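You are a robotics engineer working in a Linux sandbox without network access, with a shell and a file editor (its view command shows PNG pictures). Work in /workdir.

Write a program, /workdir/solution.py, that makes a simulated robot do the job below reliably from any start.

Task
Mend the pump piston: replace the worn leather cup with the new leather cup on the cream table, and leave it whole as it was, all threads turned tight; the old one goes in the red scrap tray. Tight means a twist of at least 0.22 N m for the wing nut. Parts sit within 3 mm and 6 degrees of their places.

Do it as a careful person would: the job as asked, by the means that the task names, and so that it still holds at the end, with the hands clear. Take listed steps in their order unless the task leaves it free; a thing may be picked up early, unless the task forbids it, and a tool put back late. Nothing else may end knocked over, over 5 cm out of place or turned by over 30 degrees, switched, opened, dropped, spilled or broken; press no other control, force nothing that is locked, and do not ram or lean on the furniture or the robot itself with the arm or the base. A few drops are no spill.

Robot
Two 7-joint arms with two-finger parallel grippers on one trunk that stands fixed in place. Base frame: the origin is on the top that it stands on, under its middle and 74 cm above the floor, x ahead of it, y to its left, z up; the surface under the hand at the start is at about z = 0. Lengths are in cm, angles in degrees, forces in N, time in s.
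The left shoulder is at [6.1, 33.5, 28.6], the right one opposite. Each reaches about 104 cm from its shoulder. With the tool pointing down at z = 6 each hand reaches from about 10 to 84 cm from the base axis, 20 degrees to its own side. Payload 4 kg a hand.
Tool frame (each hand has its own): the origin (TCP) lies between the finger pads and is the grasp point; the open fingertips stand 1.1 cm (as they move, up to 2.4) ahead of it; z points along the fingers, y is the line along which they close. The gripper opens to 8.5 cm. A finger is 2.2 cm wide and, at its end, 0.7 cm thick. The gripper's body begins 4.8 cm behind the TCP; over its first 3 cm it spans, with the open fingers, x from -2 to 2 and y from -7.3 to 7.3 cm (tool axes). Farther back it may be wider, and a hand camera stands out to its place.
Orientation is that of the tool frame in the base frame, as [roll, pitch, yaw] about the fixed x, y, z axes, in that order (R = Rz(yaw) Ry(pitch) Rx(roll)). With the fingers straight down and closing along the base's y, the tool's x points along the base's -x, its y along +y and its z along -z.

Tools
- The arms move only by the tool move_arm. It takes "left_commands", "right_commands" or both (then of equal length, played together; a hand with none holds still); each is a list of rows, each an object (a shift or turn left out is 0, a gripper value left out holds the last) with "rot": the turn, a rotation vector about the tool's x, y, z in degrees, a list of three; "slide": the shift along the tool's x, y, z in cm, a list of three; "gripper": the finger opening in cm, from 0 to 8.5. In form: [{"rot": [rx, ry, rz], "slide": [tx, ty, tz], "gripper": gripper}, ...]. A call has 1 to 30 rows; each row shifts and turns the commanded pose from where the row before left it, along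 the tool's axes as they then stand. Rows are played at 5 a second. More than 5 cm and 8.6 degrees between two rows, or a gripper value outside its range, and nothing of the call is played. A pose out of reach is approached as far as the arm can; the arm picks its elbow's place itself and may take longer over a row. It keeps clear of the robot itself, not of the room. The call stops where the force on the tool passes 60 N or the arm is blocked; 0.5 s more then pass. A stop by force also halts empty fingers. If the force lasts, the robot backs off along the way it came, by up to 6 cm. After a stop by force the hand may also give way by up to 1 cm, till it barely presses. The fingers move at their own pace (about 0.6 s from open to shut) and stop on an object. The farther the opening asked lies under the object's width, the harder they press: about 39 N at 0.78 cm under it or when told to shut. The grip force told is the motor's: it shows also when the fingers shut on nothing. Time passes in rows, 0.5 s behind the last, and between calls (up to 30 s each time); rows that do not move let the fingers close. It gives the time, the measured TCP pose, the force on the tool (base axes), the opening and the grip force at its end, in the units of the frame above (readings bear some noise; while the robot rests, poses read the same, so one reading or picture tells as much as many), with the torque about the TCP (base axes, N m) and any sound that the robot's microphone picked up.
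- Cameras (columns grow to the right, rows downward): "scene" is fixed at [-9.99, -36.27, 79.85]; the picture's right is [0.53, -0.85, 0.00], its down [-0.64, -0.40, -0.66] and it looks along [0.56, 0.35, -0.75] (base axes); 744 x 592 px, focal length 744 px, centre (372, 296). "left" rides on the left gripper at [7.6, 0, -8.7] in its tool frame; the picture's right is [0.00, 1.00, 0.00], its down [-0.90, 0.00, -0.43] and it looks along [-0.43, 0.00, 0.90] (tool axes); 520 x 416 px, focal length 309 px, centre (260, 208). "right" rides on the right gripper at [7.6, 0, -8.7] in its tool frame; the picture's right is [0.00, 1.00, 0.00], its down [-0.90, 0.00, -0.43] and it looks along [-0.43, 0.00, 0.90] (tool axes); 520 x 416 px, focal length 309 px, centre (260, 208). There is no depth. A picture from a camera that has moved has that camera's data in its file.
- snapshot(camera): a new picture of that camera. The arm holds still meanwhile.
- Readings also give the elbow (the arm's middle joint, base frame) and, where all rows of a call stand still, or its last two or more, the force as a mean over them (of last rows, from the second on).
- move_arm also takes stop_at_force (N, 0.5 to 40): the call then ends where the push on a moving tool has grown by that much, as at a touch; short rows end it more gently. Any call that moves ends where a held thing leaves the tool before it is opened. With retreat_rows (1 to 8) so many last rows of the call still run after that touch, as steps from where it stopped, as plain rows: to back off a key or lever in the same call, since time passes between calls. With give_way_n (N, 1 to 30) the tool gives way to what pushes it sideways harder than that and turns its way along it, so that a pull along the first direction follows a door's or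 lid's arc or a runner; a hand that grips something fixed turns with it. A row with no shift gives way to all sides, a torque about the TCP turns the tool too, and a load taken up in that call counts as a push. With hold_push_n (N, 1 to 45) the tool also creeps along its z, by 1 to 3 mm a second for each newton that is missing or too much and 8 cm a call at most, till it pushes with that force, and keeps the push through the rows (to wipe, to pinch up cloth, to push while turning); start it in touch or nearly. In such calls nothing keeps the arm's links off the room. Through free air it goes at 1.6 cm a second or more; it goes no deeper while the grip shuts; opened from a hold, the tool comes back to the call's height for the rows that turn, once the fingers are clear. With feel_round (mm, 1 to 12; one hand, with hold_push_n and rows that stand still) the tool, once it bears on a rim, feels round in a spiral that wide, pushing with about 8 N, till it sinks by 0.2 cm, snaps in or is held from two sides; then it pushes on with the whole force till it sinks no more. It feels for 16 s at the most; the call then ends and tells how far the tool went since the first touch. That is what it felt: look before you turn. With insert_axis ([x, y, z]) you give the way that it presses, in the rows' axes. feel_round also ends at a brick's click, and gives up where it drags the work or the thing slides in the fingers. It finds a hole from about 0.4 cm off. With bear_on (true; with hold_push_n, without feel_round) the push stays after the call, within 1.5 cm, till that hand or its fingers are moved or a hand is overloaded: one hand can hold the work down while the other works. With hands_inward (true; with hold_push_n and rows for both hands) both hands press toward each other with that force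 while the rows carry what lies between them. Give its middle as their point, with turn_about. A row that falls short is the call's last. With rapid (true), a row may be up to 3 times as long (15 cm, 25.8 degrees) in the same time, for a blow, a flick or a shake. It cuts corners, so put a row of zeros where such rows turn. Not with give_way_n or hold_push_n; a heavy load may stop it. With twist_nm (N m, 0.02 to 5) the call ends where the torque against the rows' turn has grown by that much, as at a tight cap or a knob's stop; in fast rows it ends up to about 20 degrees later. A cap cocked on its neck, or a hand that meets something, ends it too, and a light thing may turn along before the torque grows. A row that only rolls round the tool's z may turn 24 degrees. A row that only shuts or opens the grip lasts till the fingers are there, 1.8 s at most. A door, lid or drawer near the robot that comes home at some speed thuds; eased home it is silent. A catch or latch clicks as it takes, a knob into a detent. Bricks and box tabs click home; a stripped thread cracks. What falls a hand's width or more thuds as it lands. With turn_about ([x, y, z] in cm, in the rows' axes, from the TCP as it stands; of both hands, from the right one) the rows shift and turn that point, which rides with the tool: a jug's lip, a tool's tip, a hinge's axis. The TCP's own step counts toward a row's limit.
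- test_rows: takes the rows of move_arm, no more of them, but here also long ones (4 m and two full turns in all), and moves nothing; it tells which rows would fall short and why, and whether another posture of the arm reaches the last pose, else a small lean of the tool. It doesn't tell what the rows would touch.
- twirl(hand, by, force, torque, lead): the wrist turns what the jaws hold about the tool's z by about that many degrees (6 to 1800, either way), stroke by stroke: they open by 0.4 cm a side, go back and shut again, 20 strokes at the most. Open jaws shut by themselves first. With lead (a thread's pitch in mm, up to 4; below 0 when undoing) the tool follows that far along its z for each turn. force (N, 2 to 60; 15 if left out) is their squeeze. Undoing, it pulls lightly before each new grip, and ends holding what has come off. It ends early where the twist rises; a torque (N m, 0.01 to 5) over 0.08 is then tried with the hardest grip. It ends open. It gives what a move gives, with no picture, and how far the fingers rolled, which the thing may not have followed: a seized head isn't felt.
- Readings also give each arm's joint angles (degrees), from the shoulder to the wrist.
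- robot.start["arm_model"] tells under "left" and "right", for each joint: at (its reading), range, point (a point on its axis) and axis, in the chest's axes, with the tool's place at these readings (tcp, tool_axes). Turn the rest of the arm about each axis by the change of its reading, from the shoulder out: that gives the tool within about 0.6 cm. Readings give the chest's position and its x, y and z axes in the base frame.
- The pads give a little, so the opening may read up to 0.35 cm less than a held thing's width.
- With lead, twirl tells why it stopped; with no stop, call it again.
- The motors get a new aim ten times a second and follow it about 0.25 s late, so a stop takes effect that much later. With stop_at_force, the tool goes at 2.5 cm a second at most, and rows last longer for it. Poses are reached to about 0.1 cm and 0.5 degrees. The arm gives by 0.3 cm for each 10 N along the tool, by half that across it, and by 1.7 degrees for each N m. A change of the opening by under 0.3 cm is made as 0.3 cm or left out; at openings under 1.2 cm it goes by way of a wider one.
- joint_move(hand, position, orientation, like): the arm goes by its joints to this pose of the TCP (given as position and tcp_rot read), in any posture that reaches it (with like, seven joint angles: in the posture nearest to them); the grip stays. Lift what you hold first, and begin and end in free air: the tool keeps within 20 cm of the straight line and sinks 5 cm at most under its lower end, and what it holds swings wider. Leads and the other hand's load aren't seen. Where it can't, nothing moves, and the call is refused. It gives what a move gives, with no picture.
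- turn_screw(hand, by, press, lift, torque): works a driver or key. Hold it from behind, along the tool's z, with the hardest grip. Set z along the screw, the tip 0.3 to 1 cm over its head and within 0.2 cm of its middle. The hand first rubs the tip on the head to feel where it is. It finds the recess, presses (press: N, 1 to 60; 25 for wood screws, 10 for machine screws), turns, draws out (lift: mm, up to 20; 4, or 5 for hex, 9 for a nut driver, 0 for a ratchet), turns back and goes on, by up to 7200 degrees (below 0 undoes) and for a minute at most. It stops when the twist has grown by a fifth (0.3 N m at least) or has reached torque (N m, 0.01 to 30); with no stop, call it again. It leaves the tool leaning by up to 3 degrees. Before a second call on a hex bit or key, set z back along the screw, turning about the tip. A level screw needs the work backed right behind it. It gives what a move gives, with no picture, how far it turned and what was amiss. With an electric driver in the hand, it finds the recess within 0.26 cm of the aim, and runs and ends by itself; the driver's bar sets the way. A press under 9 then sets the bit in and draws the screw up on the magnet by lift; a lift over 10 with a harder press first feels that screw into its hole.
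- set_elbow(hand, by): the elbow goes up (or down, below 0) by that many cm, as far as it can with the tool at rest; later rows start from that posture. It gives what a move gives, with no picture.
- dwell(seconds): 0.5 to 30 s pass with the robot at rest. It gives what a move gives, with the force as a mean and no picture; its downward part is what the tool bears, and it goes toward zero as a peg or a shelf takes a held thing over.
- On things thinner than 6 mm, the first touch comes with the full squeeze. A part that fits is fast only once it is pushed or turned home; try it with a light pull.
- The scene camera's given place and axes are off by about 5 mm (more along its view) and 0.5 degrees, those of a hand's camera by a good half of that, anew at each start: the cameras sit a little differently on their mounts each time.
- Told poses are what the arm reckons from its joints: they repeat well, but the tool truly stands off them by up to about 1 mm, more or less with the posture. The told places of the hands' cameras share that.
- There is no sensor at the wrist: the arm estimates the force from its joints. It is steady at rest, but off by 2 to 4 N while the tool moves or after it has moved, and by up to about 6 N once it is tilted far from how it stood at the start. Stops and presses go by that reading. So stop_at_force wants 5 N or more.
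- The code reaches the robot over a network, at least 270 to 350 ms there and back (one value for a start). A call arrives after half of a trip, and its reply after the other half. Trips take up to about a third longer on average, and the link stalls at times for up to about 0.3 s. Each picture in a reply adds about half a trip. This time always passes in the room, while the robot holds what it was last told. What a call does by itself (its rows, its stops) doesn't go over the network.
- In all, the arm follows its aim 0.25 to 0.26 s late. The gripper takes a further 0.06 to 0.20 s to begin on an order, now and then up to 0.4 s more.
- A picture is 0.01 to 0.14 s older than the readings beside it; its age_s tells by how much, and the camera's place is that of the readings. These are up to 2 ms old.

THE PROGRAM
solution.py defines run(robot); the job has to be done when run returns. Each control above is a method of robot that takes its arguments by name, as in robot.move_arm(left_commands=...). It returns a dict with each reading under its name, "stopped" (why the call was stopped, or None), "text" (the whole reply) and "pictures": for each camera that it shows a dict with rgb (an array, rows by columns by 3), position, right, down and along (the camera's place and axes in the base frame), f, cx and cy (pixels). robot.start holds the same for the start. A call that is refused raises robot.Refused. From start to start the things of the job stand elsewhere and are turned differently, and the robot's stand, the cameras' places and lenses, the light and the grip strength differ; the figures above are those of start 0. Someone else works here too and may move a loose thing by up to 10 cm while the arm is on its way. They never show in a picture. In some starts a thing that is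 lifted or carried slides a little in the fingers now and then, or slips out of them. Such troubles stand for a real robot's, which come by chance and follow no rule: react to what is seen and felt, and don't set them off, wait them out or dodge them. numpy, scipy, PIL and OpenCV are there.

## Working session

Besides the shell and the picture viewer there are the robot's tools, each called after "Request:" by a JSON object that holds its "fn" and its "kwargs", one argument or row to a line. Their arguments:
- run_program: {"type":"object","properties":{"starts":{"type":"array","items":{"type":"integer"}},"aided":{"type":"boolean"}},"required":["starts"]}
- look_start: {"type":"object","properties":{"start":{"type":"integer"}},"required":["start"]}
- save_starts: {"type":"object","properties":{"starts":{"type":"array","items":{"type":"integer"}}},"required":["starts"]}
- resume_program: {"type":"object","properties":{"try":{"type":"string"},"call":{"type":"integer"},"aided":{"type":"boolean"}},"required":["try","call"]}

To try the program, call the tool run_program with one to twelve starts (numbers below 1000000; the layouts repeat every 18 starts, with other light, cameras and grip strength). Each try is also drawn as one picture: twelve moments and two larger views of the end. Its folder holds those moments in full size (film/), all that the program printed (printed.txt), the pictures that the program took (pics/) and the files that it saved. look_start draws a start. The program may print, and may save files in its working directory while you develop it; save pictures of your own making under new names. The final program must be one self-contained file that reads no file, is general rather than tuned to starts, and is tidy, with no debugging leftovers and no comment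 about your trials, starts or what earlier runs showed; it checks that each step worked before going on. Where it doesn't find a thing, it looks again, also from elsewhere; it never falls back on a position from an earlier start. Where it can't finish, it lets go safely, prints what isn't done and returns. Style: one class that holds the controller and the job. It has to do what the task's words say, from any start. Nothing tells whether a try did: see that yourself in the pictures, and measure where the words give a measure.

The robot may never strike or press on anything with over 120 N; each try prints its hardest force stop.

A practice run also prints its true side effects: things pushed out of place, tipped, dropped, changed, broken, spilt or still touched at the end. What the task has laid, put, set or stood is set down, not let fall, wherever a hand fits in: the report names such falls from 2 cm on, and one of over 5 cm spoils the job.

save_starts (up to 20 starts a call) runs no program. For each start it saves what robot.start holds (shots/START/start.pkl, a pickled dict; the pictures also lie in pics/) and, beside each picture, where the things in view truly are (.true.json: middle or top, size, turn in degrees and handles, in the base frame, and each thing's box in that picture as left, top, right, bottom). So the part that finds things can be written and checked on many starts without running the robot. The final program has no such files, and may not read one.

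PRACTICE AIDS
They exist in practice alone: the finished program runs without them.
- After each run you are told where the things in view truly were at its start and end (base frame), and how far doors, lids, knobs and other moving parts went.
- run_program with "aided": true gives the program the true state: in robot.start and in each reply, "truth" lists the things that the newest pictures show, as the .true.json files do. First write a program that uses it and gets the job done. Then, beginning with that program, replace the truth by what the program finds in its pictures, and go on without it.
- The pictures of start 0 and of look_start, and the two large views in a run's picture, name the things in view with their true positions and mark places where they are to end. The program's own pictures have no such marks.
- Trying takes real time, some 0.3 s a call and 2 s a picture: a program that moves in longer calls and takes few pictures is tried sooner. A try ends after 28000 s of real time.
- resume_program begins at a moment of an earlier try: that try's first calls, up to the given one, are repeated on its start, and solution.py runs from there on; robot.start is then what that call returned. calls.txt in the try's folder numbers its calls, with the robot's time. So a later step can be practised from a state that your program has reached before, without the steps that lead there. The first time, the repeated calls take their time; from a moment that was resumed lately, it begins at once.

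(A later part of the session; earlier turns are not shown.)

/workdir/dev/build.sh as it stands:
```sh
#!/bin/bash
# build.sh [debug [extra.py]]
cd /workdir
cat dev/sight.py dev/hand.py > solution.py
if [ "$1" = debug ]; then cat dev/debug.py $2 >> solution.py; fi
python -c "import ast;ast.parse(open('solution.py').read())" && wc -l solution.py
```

```bash
cd /workdir && cat dev/hand.py
```

```text
# The hand

SHOULDER = np.array([6.1, -33.5, 28.6])
UPPER_ARM, FOREARM, WRIST = 42.1, 31.4, (0, 0, -31)
HIGH, CLEAR = 31.0, 16.5  # heights of the TCP: over all that stands on the table, and over the piston
HOVER = 3.5  # so far over its grasp the fingers pass over a part
OFF_ROD = ROD_TOP + 1.7
TURNING_ROOM = 11.0
ELBOW_ROOM = 25.0  # so far the elbow may stand out beside the shoulder; a wall may be beyond
ROUND_WINGS = 6.4  # the opening at which the fingers pass round the nut's wings
FAINT, SEEN, SURE = 0.25, 0.3, 0.45  # how well an outline matches a picture
TIGHT = 2.5 * 0.22  # N m: the twist that is asked, with a margin for the arm's rough estimate of it
TRIES = 8


def require(condition, trouble):
    if not condition:
        raise RuntimeError(trouble)


def tool_pose(readings, hand):
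    turn = Rotation.from_euler('xyz', readings[f'{hand}_tcp_rot'], degrees=True)
    return frame(readings[f'{hand}_position'], turn.as_rotvec(degrees=True))


def pointing(place, yaw, lean=0):
    """A tool pose with the fingers down, or leaned toward the camera's side."""
    return frame(place, (0, 0, yaw)) @ frame(turn=(0, 180 + lean, 0))


def easy_yaw(pose):
    """The yaw at which the last joint stands near its middle at this place; the camera is then on the far side."""
    x, y, _ = pose[:3, 3] - SHOULDER
    return np.degrees(np.arctan2(y, x)) - 180


def wrist_roll(tool):
    """How far the last joint stands from its middle at a tool pose, with the elbow up."""
    way = apply(tool, WRIST) - SHOULDER
    slant = np.arccos(np.clip((way @ way + FOREARM ** 2 - UPPER_ARM ** 2) / (2 * norm(way) * FOREARM), -1, 1))
    x, y, _ = apply(frame(turn=np.degrees(slant) * unit(np.cross((0, 0, 1), way))), way) @ tool[:3, :3]
    return abs(np.degrees(np.arctan2(y, x)))


def above(pose, height, twist=0, lean=0):
    return pointing((*pose[:2, 3], height), easy_yaw(pose) + twist, lean)


def overlooking(pose):
    """A tool pose that shows a thing from high above."""
    way = (pose[:3, 3] - SHOULDER) * (1, 1, 0)
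    return frame(-unit(way) * np.clip(norm(way) - 60, 0, 15)) @ above(pose, HIGH, lean=15)


def backed(tool, by):
    return tool @ frame((0, 0, -by))


def glide(start, goal, step, turn=0):
    """Poses on the straight way from start to goal; turn is the part of the turning that goes about the vertical."""
    way, lean = goal[:3, 3] - start[:3, 3], turn_of(inv(start) @ frame(turn=(0, 0, -turn)) @ goal)
    count = int(max(norm(way) / step, (abs(turn) + norm(lean)) / 8.4)) + 1
    return [about(frame(start[:3, 3]), frame(way * part, (0, 0, turn * part))) @ start @ frame(turn=lean * part)
            for part in np.linspace(0, 1, count + 1)]


def rows_along(poses, gap=None):
    moves = [inv(a) @ b for a, b in zip(poses, poses[1:])]
    rows = [{'slide': move[:3, 3].tolist(), 'rot': turn_of(move).tolist()} for move in moves] + [{}]
    if gap is not None:
        rows[0]['gripper'] = gap
    return rows


def hand_points(gap):
    """Points on the outside of the fingers, the gripper, its camera, its plug and the wrist, in the tool's frame."""
    tip, inner = fingertips(gap), gap / 2
    finger = np.array([(1.1, inner + 0.8, tip), (1.4, inner + 2.2, tip - 3.3), (2, 6.1 + 0.14 * gap, -4.8),
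                       (2.5, 6, -9), (3.4, 3.4, -13), (3.4, 3.4, -36)])
    body = np.array([(2, 0, -4.8), (3.8, 0, -8), (4.7, 0, -14), (4.7, 0, -36)])
    camera = np.array([(6, 1.6, -7), (9.3, 1.6, -7.5), (9.3, 1.6, -11), (8, 4.7, -15)])
    plug = np.array([(-4, 1.6, -7.8), (-6.7, 1.6, -7.8), (-6.7, 1.6, -11)])
    ridges = [ridge * (1, side, 1) for side in (1, -1)
              for ridge in (finger, finger * (-1, 1, 1), body * (side, 1, 1), camera, plug)]
    return np.vstack([line(a, b)[::3, :3] for ridge in ridges for a, b in zip(ridge, ridge[1:])])


def breadth(item, pose, tool):
    """How wide the jaws must be to span a part."""
    return 2 * abs(apply(inv(tool) @ pose, item.shape.edges[:, :3])[:, 1]).max()


def grasp(item, pose, yaw, lean=0):
    """The tool pose that gets the finger pads as far round a part's axis as what it stands on allows."""
    if is_upright(pose):
        tool = pointing(apply(pose, (0, 0, item.tips + 0.8)), yaw, lean)
        height, width = 0.8, item.squeeze + 0.4
    else:
        tool = pointing(middle_of(item, pose), yaw, lean)
        height, width = tool[2, 3] - foot_of(item, pose) - 0.05, breadth(item, pose, tool)
    slope = abs(tool[2, 0])
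    inset = min(1.1, height / (2 * slope + 1e-6))
    return tool @ frame((np.sign(lean) * (1.1 - inset), 0, (inset * slope - height) / tool[2, 2] - fingertips(width)))


def square_yaw(item, pose):
    """The yaw at which the jaws close squarely on a part; with one on its side, the camera is then over its top."""
    if is_level(pose):
        return yaw_of(pose) + (0 if is_upright(pose) else 90)
    return np.degrees(np.arctan2(pose[1, 2], pose[0, 2])) + 180


def grasp_way(item, pose, turn, lean, worth, swing=0):
    """A way to take a part: the tool's pose and opening, and by how much the hand swings before it lays it down."""
    tool = grasp(item, pose, square_yaw(item, pose) + turn, lean)
    return SimpleNamespace(tool=tool, gap=min(8.5, max(item.wide, breadth(item, pose, tool) + 1.8)),
                           worth=worth, swing=swing)


def grasps(item, pose, lean=0):
    """The ways to take a part. A square one with the given lean is worth most; the others are for tight places."""
    def skew(turn):
        return abs(wrap(turn, 180)) if item.period or not is_level(pose) else 0

    return [grasp_way(item, pose, turn, slant, -min(skew(turn), 30) / 12 - abs(slant - lean) / 10)
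            for turn in range(0, 360, 15) for slant in {lean, -20, 0, 20, 40}]


def rightings(item, pose):
    """The ways to take a fallen part with the hand leaned back, so that a swing forward sets it on its foot."""
    if is_upright(pose):
        return []
    forth = 68 if is_level(pose) else 57
    back = np.clip(tilt_of(pose) - forth - 22, 0, 42)
    turns = range(0, 360, item.period or 15) if is_level(pose) else [0]
    return [grasp_way(item, pose, turn, -back, 3.5, back + forth) for turn in turns]


class PistonMender:
    """Moves the robot, keeps track of where things are, and does the job step by step.

    Each step checks its own work and raises RuntimeError at a setback; it is then begun again with a fresh look.
    """

    def __init__(self, robot):
        self.robot = robot
        self.readings = robot.start
        self.tool = tool_pose(robot.start, 'right')
        self.camera = inv(self.tool) @ camera_pose(robot.start['pictures']['right'])
        self.mount = np.eye(4)
        self.places = {}
        self.table_votes = np.zeros(GRID.shape[:2])
        self.held = None
        self.in_hand = None
        self.lay_as = None
        self.tried = []
        self.bumps = 0

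    @property
    def gap(self):
        return self.readings['right_finger_gap']

    @property
    def twist(self):
        return self.readings['right_moment'][2]

    @property
    def elbow_out(self):
        return SHOULDER[1] - self.readings['right_elbow'][1]

    @property
    def rod(self):
        return frame(self.places[PISTON.name][:3, 3])

    # Moving

    def play(self, rows, hand='right', **options):
        """Play rows; tells whether they ran to their end."""
        for first in range(0, len(rows), 30):
            self.readings = self.robot.move_arm(**{f'{hand}_commands': rows[first:first + 30]}, **options)
            self.tool = tool_pose(self.readings, 'right')
            if self.readings['stopped']:
                return False
        return True

    def jaws(self, gap):
        self.play([{'gripper': gap}])

    def course(self, goal, step):
        """The straight way to a pose, turning the way round that keeps the last joint within its range."""
        joint = self.readings['right_joint angles'][6]
        yaw = easy_yaw(self.tool) + joint + wrap(yaw_of(self.tool) - easy_yaw(self.tool) - joint)
        return glide(self.tool, goal, step, easy_yaw(goal) + wrap(yaw_of(goal) - easy_yaw(goal)) - yaw)

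    def go(self, goal, step=4.0, gap=None, **options):
        return self.play(rows_along(self.course(goal, step), gap), **options)

    def sweep(self, goal, step=4.0, gap=None, **options):
        """Go to a pose. Where the elbow may swing far out, go in short stretches and raise it between them."""
        if tilt_of(goal) < 160 or apply(goal, WRIST)[1] < SHOULDER[1] + 10:
            limit, count = max(ELBOW_ROOM, self.elbow_out + 1), round(9 / step)
            for _ in self.course(goal, step)[1::count]:
                if not self.play(rows_along(self.course(goal, step)[:count + 1], gap), **options):
                    return False
                if self.elbow_out > ELBOW_ROOM - 7:
                    self.readings = self.robot.set_elbow(hand='right', by=7)
                if self.elbow_out > limit:
                    self.tried.append(goal)
                    raise RuntimeError('the elbow has no room')
        return self.go(goal, step, gap, **options)

    def creep(self, goal, force, step=0.5):
        """Go to a pose slowly; tells whether it got there without a touch."""
        return self.go(goal, step, stop_at_force=force)

    def is_at(self, goal, within_cm):
        return norm(self.tool[:3, 3] - goal[:3, 3]) < within_cm

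    def settle(self, goal, within_cm=0.1):
        """Go to a pose and make up for what the arm falls short."""
        for _ in range(3):
            if not self.creep(goal, 12) or self.is_at(goal, within_cm):
                break
        require(self.is_at(goal, 0.5), 'the hand cannot get to its place')

    def stopovers(self, tool, height):
        """The poses by which the hand gets to where it can turn freely: up, away from clutter, fingers down."""
        risen = at_height(tool, height)
        stops = [risen] if tool[2, 3] < height - 0.5 else []
        if height < HIGH - 3:
            shifts = np.linspace(0, self.rod[:2, 3] - tool[:2, 3], 12)
            shift = shifts[np.argmax(on_map(self.clutter_distances(), tool[:2, 3] + shifts).clip(max=TURNING_ROOM))]
            if shift.any():
                risen = frame((*shift, 0)) @ risen
                stops.append(risen)
        return stops + ([pointing(risen[:3, 3], yaw_of(tool))] if tilt_of(tool) < 150 else [])

    def travel(self, goal, gap=None):
        """Go to a pose through the air: rise, cross over and sink gently, unless it is straight ahead or behind."""
        height, offset, legs = max(self.tool[2, 3], goal[2, 3], CLEAR), inv(goal) @ self.tool, [(goal, gap)]
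        if norm(offset[:2, 3]) > 2.5 or norm(turn_of(offset)) > 22:
            legs[:0] = [*product(self.stopovers(self.tool, height), [None]),
                        *product(self.stopovers(goal, height)[::-1], [gap])]
        for leg, fingers in legs:
            guard = dict(step=1.0, stop_at_force=12) if leg[2, 3] < CLEAR - 1 else {}
            if not self.sweep(leg, gap=fingers, **guard):
                self.play([{}] * 3)
                self.require_hold()
                self.tried.append(goal)
                self.bumps += not guard
                raise RuntimeError('something is in the way of the hand')

    def can_reach(self, goal):
        course = self.course(pointing((*goal[:2, 3], CLEAR), yaw_of(goal)), 8.0)
        rows = rows_along([*course[:-1:3], course[-1], at_height(goal, CLEAR), goal])
        return 'fall short' not in self.robot.test_rows(right_commands=rows)['text']

    def rater(self, besides=None):
        """A function that rates a way by its worth, the room round the hand, the strain on the arm and past tries."""
        clutter, things = self.clutter_distances(), self.known_things(besides)

        def rate(way):
            hand = apply(way.tool, hand_points(way.gap))
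            room = min(things.query(hand, distance_upper_bound=4)[0].min(), 3)
            clashes = sum(solid(apply(inv(self.places[PISTON.name]), hand)).sum() for solid in PISTON.bulk.solids)
            free = on_map(clutter, hand[hand[:, 2] < 24]).min()
            twist = max(abs(wrap(yaw_of(way.tool) - easy_yaw(way.tool))), wrist_roll(way.tool))
            stretch = abs(norm(apply(way.tool, WRIST) - SHOULDER) - 49)
            tries = sum(norm(offset[:2, 3]) < 3 and norm(turn_of(offset)) < 25
                        for offset in (inv(tool) @ way.tool for tool in self.tried))
            return (way.worth + min(room, free + 1) - 4 * max(0, 1 - room) - clashes - 1.5 * tries
                    - twist / 100 - max(0, twist - 130) / 5 - max(0, stretch - 19) / 2
                    - abs(wrap(yaw_of(way.tool) - yaw_of(self.tool))) / 400)
        return rate

    def choose(self, ways, besides=None):
        """The best of the ways that the arm can reach."""
        ways = sorted(ways, key=self.rater(besides), reverse=True)
        return next((way for way in ways[:40] if self.can_reach(way.tool)), ways[0])

    # Seeing

    def look(self):
        picture = self.robot.snapshot(camera='right')['pictures']['right']
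        self.tool = camera_pose(picture) @ inv(self.camera)
        view = make_view(picture, self.mount, self.tool, self.gap)
        if self.tool[2, 3] > HIGH - 3:
            self.table_votes += on_grid(view, np.where(is_table(*view.tint), 1.0, -0.8), 0)
        return view

    def vote(self, place, radius, votes):
        self.table_votes[norm(GRID - place[:2], axis=2) < radius] = votes

    def note(self, item, pose):
        """Remember where a thing is; what the pictures show round it is then no unknown clutter."""
        self.places[item.name] = pose
        self.vote(middle_of(item, pose), 1.3 * item.radius + 1.5, 20)

    def clutter_distances(self):
        """A map of how far it is to anything unknown on the table, or to the table's edge; below 0 within them."""
        free = gaussian_filter(1.0 * (self.table_votes > 0), 3) > 0.5
        return CELL * (distance_transform_edt(free) - distance_transform_edt(~free))

    def known_things(self, besides=None):
        return cKDTree(np.vstack([apply(self.places[item.name], item.bulk.edges[:, :3]) for item in THINGS
                                  if item.name in self.places and item is not besides]))

    def floor_at(self, place):
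        for item, size, height in ((TRAY, (6.7, 5.2), TRAY_FLOOR), (PISTON, (5.8, 4.0), PLATE_TOP)):
            if item.name in self.places and all(abs(apply(inv(self.places[item.name]), (*place[:2], 0))[:2]) < size):
                return height
        return 0.0

    def free_spot(self):
        """A place on the open table, near the piston, in easy reach and well away from the robot's trunk."""
        spots = np.dstack([GRID, np.zeros(GRID.shape[:2])])[::4, ::4].reshape(-1, 3)
        free = self.clutter_distances()[::4, ::4].ravel()
        stretch = abs(norm(spots[:, :2] - SHOULDER[:2], axis=1) - 44)
        worth = (np.minimum(free, self.known_things().query(spots)[0]).clip(max=9) + free.clip(max=16) / 4
< truncated lines 322-433 >
... None or self.gap < 0.3 or self.readings['right_gripper_force'] < 2.5

    def require_hold(self):
        if self.held and self.is_empty():
            raise RuntimeError(f'the {self.held.name} is not between the fingers')

    def grip(self, item, pose):
        self.jaws(item.squeeze)
        self.held, self.lay_as, self.in_hand = item, pose, inv(self.tool) @ pose
        self.in_hand[1, 3] -= middle_of(item, self.in_hand)[1]
        self.places.pop(item.name, None)
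        self.require_hold()

    def forget_hold(self):
        if self.held:
            self.places[self.held.name] = self.tool @ self.in_hand
        self.held = None

    def release(self):
        self.forget_hold()
        self.jaws(min(8.5, self.gap + 1.6))

    def pick(self, item, ways):
        """Take a part from the table in the best of the ways for its pose."""
        def approach(way, pose):
            return [backed(way.tool, (way.tool[2, 3] - CLEAR) / way.tool[2, 2]),
                    backed(way.tool, HOVER if is_upright(pose) else 5)]

        self.jaws(item.wide)
        pose = self.locate(item, lambda pose: approach(self.choose(ways(pose), item), pose))
        way = self.choose(ways(pose), item)
        self.tried.append(way.tool)
        if way.gap > self.gap + 0.3 or norm(turn_of(inv(way.tool) @ self.tool)) > 5:
            self.travel(approach(way, pose)[-1], way.gap)
        self.creep(way.tool, 8)
        require(self.is_at(way.tool, 1.2 if way.worth else 0.5), f'the fingers cannot get round the {item.name}')
        seen = self.find(self.look(), item)
        require(seen is None or not 0.8 < shift_of(item, seen, pose) < 6, f'the {item.name} has moved')
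        self.grip(item, pose)
        self.lay_as = about(way.tool, frame(turn=(0, way.swing, 0))) @ pose
        self.go(lifted(backed(self.tool, 1.5), 1), 1.0)
        self.require_hold()
        self.tried.pop()

    def set_down(self, pose):
        """Lower the held part till it or the hand touches, let go and look at it."""
        item, tool = self.held, pose @ inv(self.in_hand)
        tool = lifted(tool, max(0, -apply(tool, hand_points(self.gap))[:, 2].min()))
        self.creep(lifted(tool, 0.7), 10)
        self.creep(lifted(tool, -0.6), 6, 0.15)
        self.require_hold()
        if not self.is_at(tool, 1.0):
            self.vote(tool[:3, 3], 4, -20)
            raise RuntimeError(f'something is in the way under the {item.name}')
        self.release()
        self.go(at_height(self.tool, 11))
        seen = self.find(self.look(), item)
        self.note(item, self.locate(item) if seen is None else seen)

    def lay(self, place):
        """Set the held part down at a place. One that will lie on its side is turned so that it can be righted."""
        item, rate, ways = self.held, self.rater(), []
        for yaw in range(0, 360, 15):
            pose = resting(item, self.lay_as, yaw, place)
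            worth = max(map(rate, rightings(item, pose))) if tilt_of(pose) > 80 and item is not WORN_CUP else 0
            ways.append(SimpleNamespace(tool=pose @ inv(self.in_hand), gap=self.gap + 1.6, worth=worth, pose=pose))
        way = self.choose(ways)
        self.travel(lifted(way.tool, 4))
        self.measure_grip()
        self.set_down(way.pose)
        if not is_upright(self.places[item.name]):
            self.tried.append(way.tool)

    def is_held_squarely(self):
        skew = wrap(yaw_of(self.in_hand), 180) if self.held.period else 0
        return self.in_hand[2, 2] < -0.96 and abs(skew) < 12

    # Working on the rod

    def turn_nut(self, angle, **options):
        """Turn the hand about the rod as the thread leads; above 0 undoes."""
        parts = np.linspace(0, angle, int(abs(angle) / 8.4) + 2)
        return self.play(rows_along([about(self.rod, frame((0, 0, THREAD_PITCH * part / 360), (0, 0, part))) @ self.tool
                                     for part in parts]), **options)

    def nut_grasp(self, height, yaw):
        return grasp(NUT, at_height(self.rod, height), yaw)

    def regrip_nut(self, height, yaw):
        """Let go of the nut, turn back round its wings and take it again."""
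        self.jaws(ROUND_WINGS)
        self.settle(self.nut_grasp(height, yaw), 0.15)
        self.jaws(NUT.squeeze)
        require(self.gap > 1.5, 'the fingers have missed the wing nut')

    def nut_is_free(self):
        """Pull lightly: a nut that is still on the thread holds the hand down."""
        before = self.tool[2, 3]
        self.play([{'slide': [0, 0, -0.1]}] * 3)
        free = self.tool[2, 3] - before > 0.09
        if not free:
            self.play([{'slide': [0, 0, 0.3]}])
        return free

    def unscrew(self, pose):
        """Undo the nut by half turns till it comes off the thread, and keep hold of it."""
        first = easy_yaw(pose) - 90
        yaw, height = first + wrap(yaw_of(pose) - first, 180), pose[2, 3]
        self.travel(lifted(self.nut_grasp(height, yaw), 3), ROUND_WINGS)
        self.creep(self.nut_grasp(height, yaw), 10)
        for _ in range(24):
            self.regrip_nut(height, yaw)
            stroke = min(180, first + 200 - yaw)
            self.turn_nut(stroke)
            height = min(height + THREAD_PITCH * stroke / 360, ROD_TOP)
            if self.nut_is_free():
                self.grip(NUT, self.tool @ inv(self.nut_grasp(0, 0)) @ self.rod)
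                return
            yaw += stroke - 180
        raise RuntimeError('the wing nut does not come off')

    def take_off(self, item, pose, lean):
        """Take a part off the rod."""
        if item is NUT:
            self.unscrew(pose)
        else:
            pose = at_height(pose, item.seat) if pose[2, 3] < item.seat + 0.3 else pose
            tool = grasp(item, pose, easy_yaw(pose), lean)
            self.travel(at_height(tool, 15))
            self.settle(tool)
            self.grip(item, pose)
        self.lay_as = np.eye(4)
        self.creep(lifted(self.tool, OFF_ROD - self.held_foot()), 15)
        self.require_hold()
        require(self.held_foot() > ROD_TOP + 1, f'the {item.name} sticks on the rod')

    def aim_at_rod(self, twist):
        """Hold the part upright just over the rod. Gives its pose there."""
        yaw = easy_yaw(self.rod) + twist + yaw_of(self.tool @ self.in_hand) - yaw_of(self.tool)
        self.travel(at_height(self.rod, OFF_ROD) @ frame(turn=(0, 0, yaw)) @ inv(self.in_hand))
        require(self.measure_grip(), f'the {self.held.name} cannot be made out between the fingers')
        pose = at_height(self.rod, ROD_TOP + 0.5) @ frame(turn=(0, 0, yaw_of(self.tool @ self.in_hand)))
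        self.settle(pose @ inv(self.in_hand), 0.08)
        return pose

    def slide_on(self):
        """Slide the held part down the rod to its seat, feeling round where it catches."""
        item, pose = self.held, self.aim_at_rod(0)
        self.creep(at_height(pose, item.seat - 0.5) @ inv(self.in_hand), 6, 0.15)
        for _ in range(3):
            self.require_hold()
            if self.held_foot() > item.seat + 0.2:
                self.play([{}] * 5, hold_push_n=6, feel_round=5, insert_axis=(-self.tool[2, :3]).tolist())
        require(self.held_foot() < item.seat + 0.5, f'the {item.name} does not go down the rod')
        self.release()

    def pull_tight(self, idle):
        """Turn on in small steps while the nut resists; tells whether it is tight.

        The twist that the nut bore is by how much the reading drops as the fingers let go.
        """
        for step in range(36):
            self.turn_nut(-2)
            loaded = self.twist
            if loaded - idle > TIGHT + 0.05:
                self.jaws(ROUND_WINGS)
                if loaded - self.twist > TIGHT:
                    return True
                self.jaws(NUT.squeeze)
            elif step >= 6 and loaded - idle < 0.2:
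                break
        return False

    def screw_on(self):
        """Start the held nut on the thread, run it down by half turns and pull it tight."""
        pose = self.aim_at_rod(90)
        self.creep(at_height(pose, ROD_TOP - 0.6) @ inv(self.in_hand), 6, 0.1)
        self.require_hold()
        wings, easy, height = yaw_of(pose) - yaw_of(self.tool), easy_yaw(pose), ROD_TOP
        self.turn_nut(-180)
        idle = [self.twist]
        require(not self.nut_is_free(), 'the wing nut has not caught the thread')
        self.require_hold()
        self.forget_hold()
        yaw = easy + 90 + wrap(yaw_of(self.tool) + wings - easy - 90, 180)
        for _ in range(20):
            height = max(height - THREAD_PITCH / 2, NUT.seat)
            self.regrip_nut(height, yaw)
            for _ in range(6):
                left = wrap(yaw_of(self.tool) - easy) + 90
                if left < 4:
                    break
                if self.turn_nut(-left, twist_nm=0.4):
                    idle.append(self.twist)
                elif self.pull_tight(np.median(idle)):
                    return
            yaw = yaw_of(self.tool) + 180
        raise RuntimeError('the wing nut does not come tight')

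    # The steps of the job

    def park_left_hand(self):
        start, parked = tool_pose(self.readings, 'left'), pointing((36, 20, 70), -25, -35)
        self.play(rows_along(glide(start, parked, 4.0), gap=2.0), 'left')
        require(self.readings['left_position'][2] > 55, 'the left hand is not out of the way')

    def survey(self):
        """Find the piston, correct the hand camera by it, map the free table and find the tray and the new cup."""
        self.mount, self.places = np.eye(4), {}
        self.locate(PISTON, views=[make_view(self.robot.start['pictures']['scene'])])
        views = []
        for height, twists in ((HIGH, range(-150, 151, 60)), (ROD_TOP + 3, (90, 0, -90))):
            for twist in twists:
                self.travel(above(self.rod, height, twist), 8.5)
                views.append(self.look())
        starts = [(x, y, 0, 0, 0, 0, 0, 0, 0) for x, y in product(np.arange(-0.6, 0.7, 0.2), repeat=2)]
        pose, score, self.mount = fit(views[1:6:3] + views[6:], WHOLE_PISTON, self.places[PISTON.name],
                                      (1, 1, 0, 0, 0, 3, 0.3, 0.3, 0.3, 0.4, 0.4, 0.4), starts=starts)
        require(score > SEEN, 'the piston cannot be measured')
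        self.note(PISTON, pose)
        for item in (WORN_CUP, FOLLOWER, NUT):
            self.places[item.name] = at_height(pose, item.seat)
        for view in views:
            view.pose = view.pose @ self.mount
        for item in (TRAY, NEW_CUP):
            self.locate(item, views=views)

    def seek_on_rod(self, item):
        """The part's pose on the rod, or None if it is not there."""
        last = self.places.get(item.name, self.rod)
        return self.on_rod(item) if norm(last[:2, 3] - self.rod[:2, 3]) < 4 else None

    def fetch(self, item, on_rod, lean=0):
        """Take a part from the rod if it is there, else from the table."""
        if on_rod is not None:
            self.take_off(item, on_rod, lean)
        elif item is WORN_CUP:
            self.pick(item, lambda pose: grasps(item, pose, lean))
        else:
            self.pick(item, lambda pose: grasps(item, pose) + rightings(item, pose))

    def set_aside(self, item):
        on_rod = self.seek_on_rod(item)
        if on_rod is None:
            self.locate(item)
        else:
            self.fetch(item, on_rod)
            self.measure_grip()
            self.lay(self.free_spot())

    def is_scrapped(self):
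        self.locate(TRAY)
        return self.floor_at(middle_of(WORN_CUP, self.locate(WORN_CUP))) == TRAY_FLOOR

    def scrap(self):
        """Lay the worn cup in the tray. The hand leans to reach a tray that stands far off."""
        lean = np.clip(1.3 * (norm(self.places[TRAY.name][:2, 3] - SHOULDER[:2]) - 64), 0, 30)
        self.fetch(WORN_CUP, self.seek_on_rod(WORN_CUP), lean)
        self.measure_grip()
        tray = self.locate(TRAY, lambda pose: [at_height(overlooking(pose), CLEAR)])
        self.lay(apply(tray, (0, 0, TRAY_FLOOR)))
        require(self.is_scrapped(), 'the worn cup does not lie in the tray')

    def check_tray(self):
        if not self.is_scrapped():
            self.scrap()

    def fetch_squarely(self, item, on_rod):
        """Get a part upright into the hand. One that has fallen over or lies in a tight place is laid anew first."""
        for _ in range(TRIES):
            self.fetch(item, on_rod)
            if self.is_held_squarely():
                self.measure_grip()
                return
            self.lay(self.free_spot())
            on_rod = None
        raise RuntimeError(f'the {item.name} cannot be stood up')

    def refit(self, item):
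        def is_seated(pose):
            return pose is not None and pose[2, 3] < item.seat + 0.3

        on_rod = self.seek_on_rod(item)
        if is_seated(on_rod) and item is not NUT:
            return
        self.fetch_squarely(item, on_rod)
        if item is NUT:
            self.screw_on()
        else:
            self.slide_on()
        require(is_seated(self.on_rod(item)), f'the {item.name} is not seen on its seat')

    def let_go(self):
        """Set down what the hand holds, on the open table if it can, open the fingers and lift them clear."""
        if not self.is_empty() and self.creep(at_height(self.tool, CLEAR), 15):
            with suppress(RuntimeError, self.robot.Refused):
                self.lay(self.free_spot())
        if not self.is_empty():
            self.creep(at_height(self.tool, 0), 6, 0.3)
        self.release()
        self.creep(at_height(self.tool, max(self.tool[2, 3], CLEAR)), 15)

    def attempt(self, step, *parts):
        """Do a step, again after a setback; tells whether it is done."""
        for _ in range(TRIES):
            try:
                step(*parts)
                return True
            except (RuntimeError, self.robot.Refused) as trouble:
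                print(f'Setback: {trouble}.')
            self.let_go()
            if self.bumps > 1:
                break
        return False

    def mend(self):
        steps = [('park the left hand', self.park_left_hand),
                 ('find the parts', self.survey),
                 ('take off the wing nut', self.set_aside, NUT),
                 ('take off the follower', self.set_aside, FOLLOWER),
                 ('lay the worn cup in the tray', self.scrap),
                 ('fit the new cup', self.refit, NEW_CUP),
                 ('fit the follower', self.refit, FOLLOWER),
                 ('screw the wing nut tight', self.refit, NUT),
                 ('check the tray again', self.check_tray)]
        while steps and self.attempt(*steps[0][1:]):
            del steps[0]
        self.go(at_height(self.tool, HIGH))
        print(f'Not done: {", ".join(step[0] for step in steps)}.' if steps else
              'The piston is mended and the worn cup lies in the tray.')


def run(robot):
    PistonMender(robot).mend()
```

```bash
cd /workdir && cp solution.py /tmp/solution_debug_034.py && dev/build.sh && cmp solution.py dev/final_033.py && echo same && sed -n 318,436p dev/hand.py
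```

```text
1208 solution.py
same
        spots = np.dstack([GRID, np.zeros(GRID.shape[:2])])[::4, ::4].reshape(-1, 3)
        free = self.clutter_distances()[::4, ::4].ravel()
        stretch = abs(norm(spots[:, :2] - SHOULDER[:2], axis=1) - 44)
        worth = (np.minimum(free, self.known_things().query(spots)[0]).clip(max=9) + free.clip(max=16) / 4
                 + norm(spots, axis=1).clip(max=28) / 4 - abs(norm(spots - self.rod[:3, 3], axis=1) - 15) / 5
                 - stretch / 12 - (stretch - 18).clip(min=0) / 2)
        return spots[np.argmax(worth)]

    def is_taken(self, item, pose):
        """Whether another part already lies where a part seems to be."""
        return any(shift_of(part, self.places[part.name], pose) < part.radius + 0.5
                   for part in PARTS if part is not item and part.name in self.places)

    def find(self, view, item):
        """Look for a thing on the table in one picture, first where it was last seen. Gives its pose, or None."""
        def is_credible(pose):
            return (coloured(view, item, pose, others) > item.share and stands_free(view, item, pose)
                    and sharpness(view, item, pose, others) > item.sharp and not (loose and self.is_taken(item, pose)))

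        loose, last = item is not PISTON and item is not TRAY, self.places.get(item.name)
        others = [(PISTON.bulk, self.places[PISTON.name])] if item is not PISTON else []
        if self.held:
            others.append((self.held.shape, self.tool @ self.in_hand))
        found, best = None, FAINT
        for place in [*([] if last is None else [middle_of(item, last)[:2]]), *blobs(view, item, 5)]:
            if (self.table_votes[norm(GRID - place, axis=2) < item.radius + 5] < 0).mean() > 0.65:
                continue
            pose, score = identify(view, item, (*place, self.floor_at(place) if loose else 0.0), others)
            if score > best and is_credible(pose):
                found, best = pose, score
            if best > SURE:
                break
        if found is None and loose and last is not None:  # it may lean on something
            pose, score, _ = fit([view], item.shape, last, (1, 1, 0.3, 8, 8, 15), frame(middle_of(item, last)), others)
            if score > SEEN and is_credible(pose) and foot_of(item, pose) < 2:
                return pose
        return found

    def other_views(self):
        """Pictures of the whole table, one by one: the scene camera's, then the hand's from many sides."""
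        yield make_view(self.robot.snapshot(camera='scene')['pictures']['scene'])
        centre = self.rod if PISTON.name in self.places else frame((*AHEAD, 0))
        for x, y in ((0, 0), (16, 0), (0, -18), (-10, 0), (0, 16)):
            for twist in (120, 0, -120):
                self.travel(above(frame((x, y, 0)) @ centre, HIGH, twist))
                yield self.look()

    def locate(self, item, closer=lambda pose: [], views=()):
        """Come down over a thing look by look, till it lies still where it is expected. Gives its pose.

        closer gives the tool poses to look from, after the one high above the thing.
        """
        level, sightings = 1, (self.find(view, item) for view in chain(views, self.other_views()))
        for _ in range(3 * TRIES):
            if item.name not in self.places:
                pose = next((pose for pose in sightings if pose is not None), None)
                if pose is None:
                    break
                self.places[item.name], level = pose, 0
            expected = self.places[item.name]
            stances = [overlooking(expected), *closer(expected)]
            level = min(level, len(stances) - 1)
            self.travel(stances[level])
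            pose = self.find(self.look(), item)
            if pose is None:
                self.tried.append(stances[level])
                if level == 0:
                    del self.places[item.name]
                level = max(level - 1, 0)
                continue
            self.note(item, pose)
            shift = shift_of(item, pose, expected)
            if shift < stances[level][2, 3] / 20:
                level += 1
            elif shift > 3:
                level = min(level, 1 if shift < 15 else 0)
            if level == len(stances):
                return pose
        raise RuntimeError(f'the {item.name} cannot be found')

    def on_rod(self, item):
        """Look at the piston from above. Gives the part's pose if it is the topmost on the rod, else None."""
        others = [(BARE_PISTON, self.places[PISTON.name])]
        rises = np.arange(0, ROD_TOP - item.seat + 0.2, 0.2)
        starts = list(product(rises, range(0, 180, 6))) if item.period else rises[:, None]
        for twist in (0, 70):
            self.travel(above(self.rod, CLEAR + 1, twist), item.wide)
            view = self.look()
            pose, score, _ = fit([view], item.shape, at_height(self.rod, item.seat), (0, 0, 3, 0, 0, 2 * item.period),
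                                 others=others, starts=starts)
            if score > SEEN and pose[2, 3] > item.seat - 0.5 and coloured(view, item, pose, others) > item.share:
                return pose
        return None

    def measure_grip(self):
        """Measure how the held part sits between the fingers; tells whether it was seen there."""
        self.require_hold()
        item, view = self.held, self.look()
        squash = np.diag([1, self.gap / (2 * item.radius) if item.squeeze else 1, 1, 1])
        starts = product(np.arange(-0.9, 1, 0.15), (0,), np.arange(-0.6, 0.7, 0.3), range(-15, 16, 5),
                         *([range(-40, 41, 10)] if item.period else []))
        pose, score, _ = fit([view], item.shape, self.tool @ squash @ self.in_hand,
                             (0.2, 0.1, 0.1, 0, 1.5, 15 if item.period else 0),
                             self.tool @ frame(middle_of(item, self.in_hand)), starts=list(starts))
        if score > SEEN:
            self.in_hand = inv(self.tool @ squash) @ pose
        return score > SEEN

    # Handling loose parts

    def held_foot(self):
        return foot_of(self.held, self.tool @ self.in_hand)

    def is_empty(self):
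        """Empty fingers either meet or get to the opening asked and press on nothing."""
        return self.held is None or self.gap < 0.3 or self.readings['right_gripper_force'] < 2.5

    def require_hold(self):
        if self.held and self.is_empty():
```

```bash
cd /workdir && cat /tmp/x3.py; cat dev/debug.py; cat dev/lg.sh; dev/lg.sh 034_start4007 135 175 260 | grep -v identify
```

```text
def _probe(m,tag,steps):
    pose=m.on_rod(NUT); first=easy_yaw(pose)-90; yaw=first+wrap(yaw_of(pose)-first,180)
    m.travel(lifted(m.nut_grasp(pose[2,3],yaw),3),ROUND_WINGS); m.creep(m.nut_grasp(pose[2,3],yaw),10)
    idle=m.twist; m.regrip_nut(pose[2,3],yaw); out=[]
    for _ in range(steps):
        m.turn_nut(1.5); out.append(round(m.twist-idle,2))
    m.jaws(ROUND_WINGS); _log('@@',tag,'idle',idle,m.twist,out); m.go(at_height(m.tool,17))
_sa=PistonMender.set_aside
def _sa2(s,item):
    return _sa(s,item)
def _main(m):
    m.mend(); _probe(m,'end',24)


# ---- development logging (not part of the final program)
import pickle as _pickle, time as _time, traceback as _tb
_LOG=open('log.txt','w'); _S=SimpleNamespace(depth=0,n=0,shots=[],truth={},me=None)
def _f(x):
    if isinstance(x,SimpleNamespace): return getattr(x,'name','view') if not hasattr(x,'tool') else f'way{_f(x.tool)} g{x.gap:.1f} w{x.worth:.1f} s{getattr(x,"swing",0):.0f}'
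    if isinstance(x,np.ndarray) and x.shape==(4,4): return f'<{x[0,3]:.2f},{x[1,3]:.2f},{x[2,3]:.2f} y{yaw_of(x):.0f} t{tilt_of(x):.1f}>'
    if isinstance(x,np.ndarray): return str(np.round(x,2).tolist()) if x.size<8 else 'arr'
    if isinstance(x,(tuple,list)): return '('+','.join(map(_f,x[:6]))+')'
    if isinstance(x,(float,np.floating)): return f'{x:.2f}'
    return 'fn' if callable(x) else str(x)
def _log(*a): print(' '*_S.depth+' '.join(map(str,a)),file=_LOG,flush=True)
def _wrap(name,fn,pre=True):
    def w(*a,**k):
        b=[x for x in a if not isinstance(x,PistonMender)]
        if pre: _log('>',name,*map(_f,b))
        _S.depth+=1
        try: r=fn(*a,**k)
        except RuntimeError as e:
            if not hasattr(e,'seen'): e.seen=1; _log('!!',e)
            raise
        finally: _S.depth-=1
        if not pre or r is not None: _log('=',name,*([] if pre else [_f(x) for x in b[1:3]]),'->',_f(r))
        return r
    return w
class _Robot:
    def __init__(s,r): s.r=r; s.start=r.start; s.Refused=r.Refused
    def __getattr__(s,n):
        def call(**k):
            o=getattr(s.r,n)(**k); _S.n+=1
            if n=='test_rows' and 'short' in o['text']: _log(f'#{_S.n} test',o['text'][22:130])
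            for t in o.get('truth',[]):
                if 'centre' in t and not (t['name']=='leather cup' and abs(t['centre'][2]-5)<.15 and t['tilt']<3):
                    old=_S.truth.get(t['name']); _S.truth[t['name']]=t
                    if n=='snapshot' and t['name'] not in('leaflet','piston spacer') and getattr(_S,'shown',{}).get(t['name'])!=(t['centre'],t['yaw'],t['tilt']):
                        _log('  T',t['name'],t['centre'],'y',t['yaw'],'t',t['tilt']); _S.shown={**getattr(_S,'shown',{}),t['name']:(t['centre'],t['yaw'],t['tilt'])}
            if n=='snapshot':
                m=_S.me; _S.shots.append(dict(n=_S.n,cam=k['camera'],pic=dict(o['pictures'][k['camera']]),gap=m.gap,mount=m.mount,camera=m.camera,places=dict(m.places),held=m.held and m.held.name,in_hand=m.in_hand,truth=dict(_S.truth)))
                _log(f'#{_S.n} snap',k['camera'])
            elif 'right_position' in o:
                h='left' if 'left_commands' in k else 'right'; rows=k.get(h+'_commands',[])
                ex=[l[:110] for l in o['text'].split('\n') if not l.startswith(('left_','right_','time','chest')) and 'joints allow' not in l]
                R=Rotation.from_euler('xyz',o[h+'_tcp_rot'],degrees=True).as_matrix()
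                _log(f'#{_S.n}',n if n!='move_arm' else f'{h[0]}{len(rows)}',o['time'],o[h+'_position'],f'y{yaw_of(R):.0f} l{180-tilt_of(R):.0f}','F',o[h+'_wrist_force'],'Mz',o[h+'_moment'][2],'g',o[h+'_finger_gap'],o[h+'_gripper_force'],'j7',o[h+'_joint angles'][6],'el',[round(x) for x in o[h+'_elbow']],*[f'{a}={b}' for a,b in k.items() if 'commands' not in a and a!='insert_axis'],ex or '')
            return o
        return call
for _n in 'locate on_rod measure_grip grip pick lay set_down unscrew take_off aim_at_rod slide_on pull_tight screw_on survey set_aside scrap refit let_go nut_is_free stand_up find is_scrapped'.split():
    if hasattr(PistonMender,_n): setattr(PistonMender,_n,_wrap(_n,getattr(PistonMender,_n)))
_fit=fit
def fit(*a,**k):
    r=_fit(*a,**k)
    if 'starts' in k: _log('= fit',_f(r),'in tool',_f(inv(_S.me.tool)@r[0]) if _S.me.held else '')
    return r
PistonMender.choose=_wrap('choose',PistonMender.choose,False) if 0 else (lambda f: lambda s,*a: (lambda r: (_log('= choose',_f(r)),r)[1])(f(s,*a)))(PistonMender.choose)
identify=_wrap('identify',identify,False); coloured=_wrap('coloured',coloured,False)
_ov=PistonMender.other_views
def _ov2(s):
    for i,v in enumerate(_ov(s)):
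        _log('> other_views',i); yield v
PistonMender.other_views=_ov2
def _main(m): m.mend()
def run(robot):
    m=_S.me=PistonMender(_Robot(robot))
    try: _main(m)
    except Exception: _log(_tb.format_exc()); print(_tb.format_exc()[-100:])
    finally: _pickle.dump(dict(shots=_S.shots,votes=m.table_votes,places=m.places),open('dbg.pkl','wb'))
#!/bin/bash
# lg.sh run from to
awk -v a=$2 -v b=$3 '{ if (match($0,/#[0-9]+ /)) n=substr($0,RSTART+1,RLENGTH-2)+0; if (n>=a && n<=b) print }' /workdir/runs/$1/log.txt | sed -e 's/^ *//' -e 's/ el \[[^]]*\]//' -e 's/stop_at_force=/s/' -e 's/ Mz [^ ]*//' -e 's/,<0.00,0.00,0.00 y-0 t0.0>//' -e 's/right hand out of reach, approached as far as the arm can/OOR/' -e 's/(right hand): the force on the tool changed by as much as was asked.*/touch/' -e 's/; the commanded pose.*//' -e 's/, /,/g' | grep -v -e "^= coloured" -e "^> find" -e "^= find" -e "snap right" -e "measure_grip" | cut -c1-${4:-170}
#135 test short: row 6,7,8,9 (row 6: joint 1 at its end (1 is at the shoulder); short by 1.9 cm and 16.0 degrees; a
#136 test short: row 1,2,3,4 (row 1: joint 1 at its end (1 is at the shoulder); short by 2.3 cm and 3.0 degrees; an
#137 test short: row 6,7,8,9,10 (row 6: joint 1 at its end (1 is at the shoulder); short by 0.9 cm and 8.0 degrees
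#138 test short: row 2,3,4,5 (row 2: joint 1 at its end (1 is at the shoulder); short by 2.1 cm and 5.0 degrees; an
#139 test short: row 7,8,9,10 (row 7: joint 1 at its end (1 is at the shoulder); short by 1.7 cm and 18.0 degrees; 
#140 test short: row 7,8,9,10,11 (row 7: joint 1 at its end (1 is at the shoulder); short by 0.4 cm and 3.0 degree
#141 test short: row 8,9,10,11,12 (row 8: joint 1 at its end (1 is at the shoulder); short by 1.2 cm and 13.0 degr
#142 test short: row 8,9,10,11,12 (row 8: joint 1 at its end (1 is at the shoulder); short by 0.6 cm and 8.0 degre
#143 test short: row 3,4,5,6 (row 3: joint 1 at its end (1 is at the shoulder); short by 2.1 cm and 7.0 degrees; an
#144 test short: row 9,10,11,12,13 (row 9: joint 1,7 at its end (1 is at the shoulder); short by 1.3 cm and 16.0 
#145 test short: row 3,4,5,6 (row 3: joint 1 at its end (1 is at the shoulder); short by 2.1 cm and 10.0 degrees; a
#146 test short: row 9,10,11,12,13 (row 9: joint 1,7 at its end (1 is at the shoulder); short by 0.6 cm and 8.0 d
#147 test short: row 4,5,6,7 (row 4: joint 1 at its end (1 is at the shoulder); short by 2.1 cm and 12.0 degrees; a
#148 test short: row 10,11,12,13,14 (row 10: joint 1,7 at its end (1 is at the shoulder); short by 1.8 cm and 25.
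= choose way<30.12,-2.95,2.80 y-127 t177.0> g3.5 w0.0 s0
#149 r2 301.6 [30.81,-18.86,16.5] y-45 l1 F [-1.0,-0.9,-3.0] g 1.94 27.2 j7 36.1 
#150 r12 304.8 [30.23,-4.12,16.5] y-120 l3 F [-1.4,-1.3,-0.1] g 1.94 27.4 j7 -46.7 ['OOR: row 11 (row 11: joint 1 at its end (1 is at the sho']
#151 r11 305.8 [30.3,-4.09,16.29] y-121 l4 F [-0.8,-0.9,0.1] g 1.94 27.5 j7 -47.3 s12 ['OOR: row 1 (row 1: joint 1 at its end (1 is at the shoul']
T wing nut [30.3,-4.1,14.7] y 36.0 t 3
= fit (<30.30,-4.33,13.49 y-145 t0.9>,0.50) in tool <-0.37,-0.10,2.92 y25 t176.5>
> set_down <30.00,-3.00,0.00 y-150 t0.0>
#153 r27 308.5 [30.5,-4.08,15.94] y-121 l4 F [-1.1,-1.6,0.2] g 1.94 27.9 j7 -50.5 s10 ['OOR: row 2 (row 2: joint 1 at its end (1 is at the shoul']
#154 r30 311.5 [30.77,-3.98,14.75] y-122 l5 F [-1.4,-1.1,0.0] g 1.94 27.5 j7 -52.8 s6 ['OOR: row 11 (row 11: joint 1 at its end (1 is at the sho']
#155 r30 313.3 [31.04,-3.91,14.25] y-122 l5 F [-2.0,-1.3,0.3] g 1.94 28.2 j7 -52.1 s6 ['OOR: row 5 (row 5: joint 1 at its end (1 is at the shoul']
#156 r30 315.9 [31.24,-3.84,13.25] y-123 l6 F [-1.0,-1.4,-0.3] g 1.94 27.5 j7 -53.4 s6 ['OOR: row 9 (row 9: joint 1 at its end (1 is at the shoul']
#157 r3 317.5 [31.4,-3.79,13.01] y-123 l6 F [-2.2,-1.5,-0.2] g 1.94 27.9 j7 -55.5 s6 
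!! something is in the way under the wing nut
> let_go
#158 r8 319.9 [31.3,-3.82,16.49] y-124 l6 F [-1.2,-1.1,-2.3] g 1.94 27.3 j7 -52.7 s15 
> lay [36.0,-35.0,0.0]
= choose way<36.19,-35.09,2.94 y175 t176.5> g3.5 w0.0 s0
#160 r5 322.0 [30.76,-18.87,16.48] y-124 l6 F [-1.0,0.2,-0.1] g 1.94 27.3 j7 -44.4 
#161 r3 323.4 [32.21,-22.9,16.46] y-139 l5 F [-0.9,0.2,-1.1] g 1.94 27.7 j7 -51.3 
#162 set_elbow 325.0 [32.2,-22.89,16.45] y-139 l5 F [-0.9,-0.3,-0.9] g 1.94 27.9 j7 -39.2 hand=right by=7 
#163 r3 326.4 [33.52,-26.97,16.51] y-154 l5 F [-1.4,-0.7,-0.9] g 1.94 27.6 j7 -44.8 
#164 set_elbow 328.4 [33.53,-26.96,16.51] y-155 l5 F [-1.1,-2.1,-0.6] g 1.94 27.9 j7 -21.4 hand=right by=7 
#165 r3 329.8 [34.86,-31.09,16.45] y-170 l4 F [-2.7,0.0,-0.2] g 1.94 27.8 j7 -26.6 
#166 r3 331.2 [36.14,-35.08,16.57] y175 l4 F [-2.3,-1.5,-0.8] g 1.94 28.0 j7 -32.3 
#167 r2 332.4 [36.15,-35.06,16.45] y175 l3 F [-1.4,-2.4,0.0] g 1.94 28.1 j7 -33.1 
#168 r10 336.8 [36.22,-35.05,7.88] y175 l4 F [-0.4,-1.9,-0.6] g 1.94 27.9 j7 -51.4 s12 
#169 r2 338.2 [36.18,-35.05,6.98] y175 l4 F [-0.4,-1.3,0.5] g 1.94 28.0 j7 -54.7 s12 
#170 r2 339.4 [36.18,-35.07,6.97] y175 l4 F [-0.3,-0.9,0.6] g 1.94 27.9 j7 -54.0 s12 
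T wing nut [36.2,-35.1,5.3] y -28.0 t 3
= fit (<36.05,-35.11,4.01 y150 t0.9>,0.53) in tool <-0.44,-0.11,3.00 y25 t176.1>
> set_down <36.00,-35.00,0.00 y150 t0.0>
#172 r8 343.6 [36.09,-34.98,3.62] y174 l4 F [-1.5,-1.5,1.0] g 1.94 28.1 j7 -66.7 s10 
#173 r10 346.1 [36.29,-35.08,2.76] y175 l4 F [-1.8,-1.0,2.7] g 1.94 28.3 j7 -71.7 s6 ['stopped in row 9 touch
#174 r1 347.5 [36.28,-35.08,2.75] y175 l4 F [-1.6,-1.0,2.1] g 3.57 0.0 j7 -71.7 
#175 r4 349.1 [36.27,-35.14,11.01] y175 l4 F [-1.4,-0.5,-1.8] g 3.57 0.0 j7 -48.7 
T wing nut [36.4,-35.1,1.1] y -28.0 t 0
```

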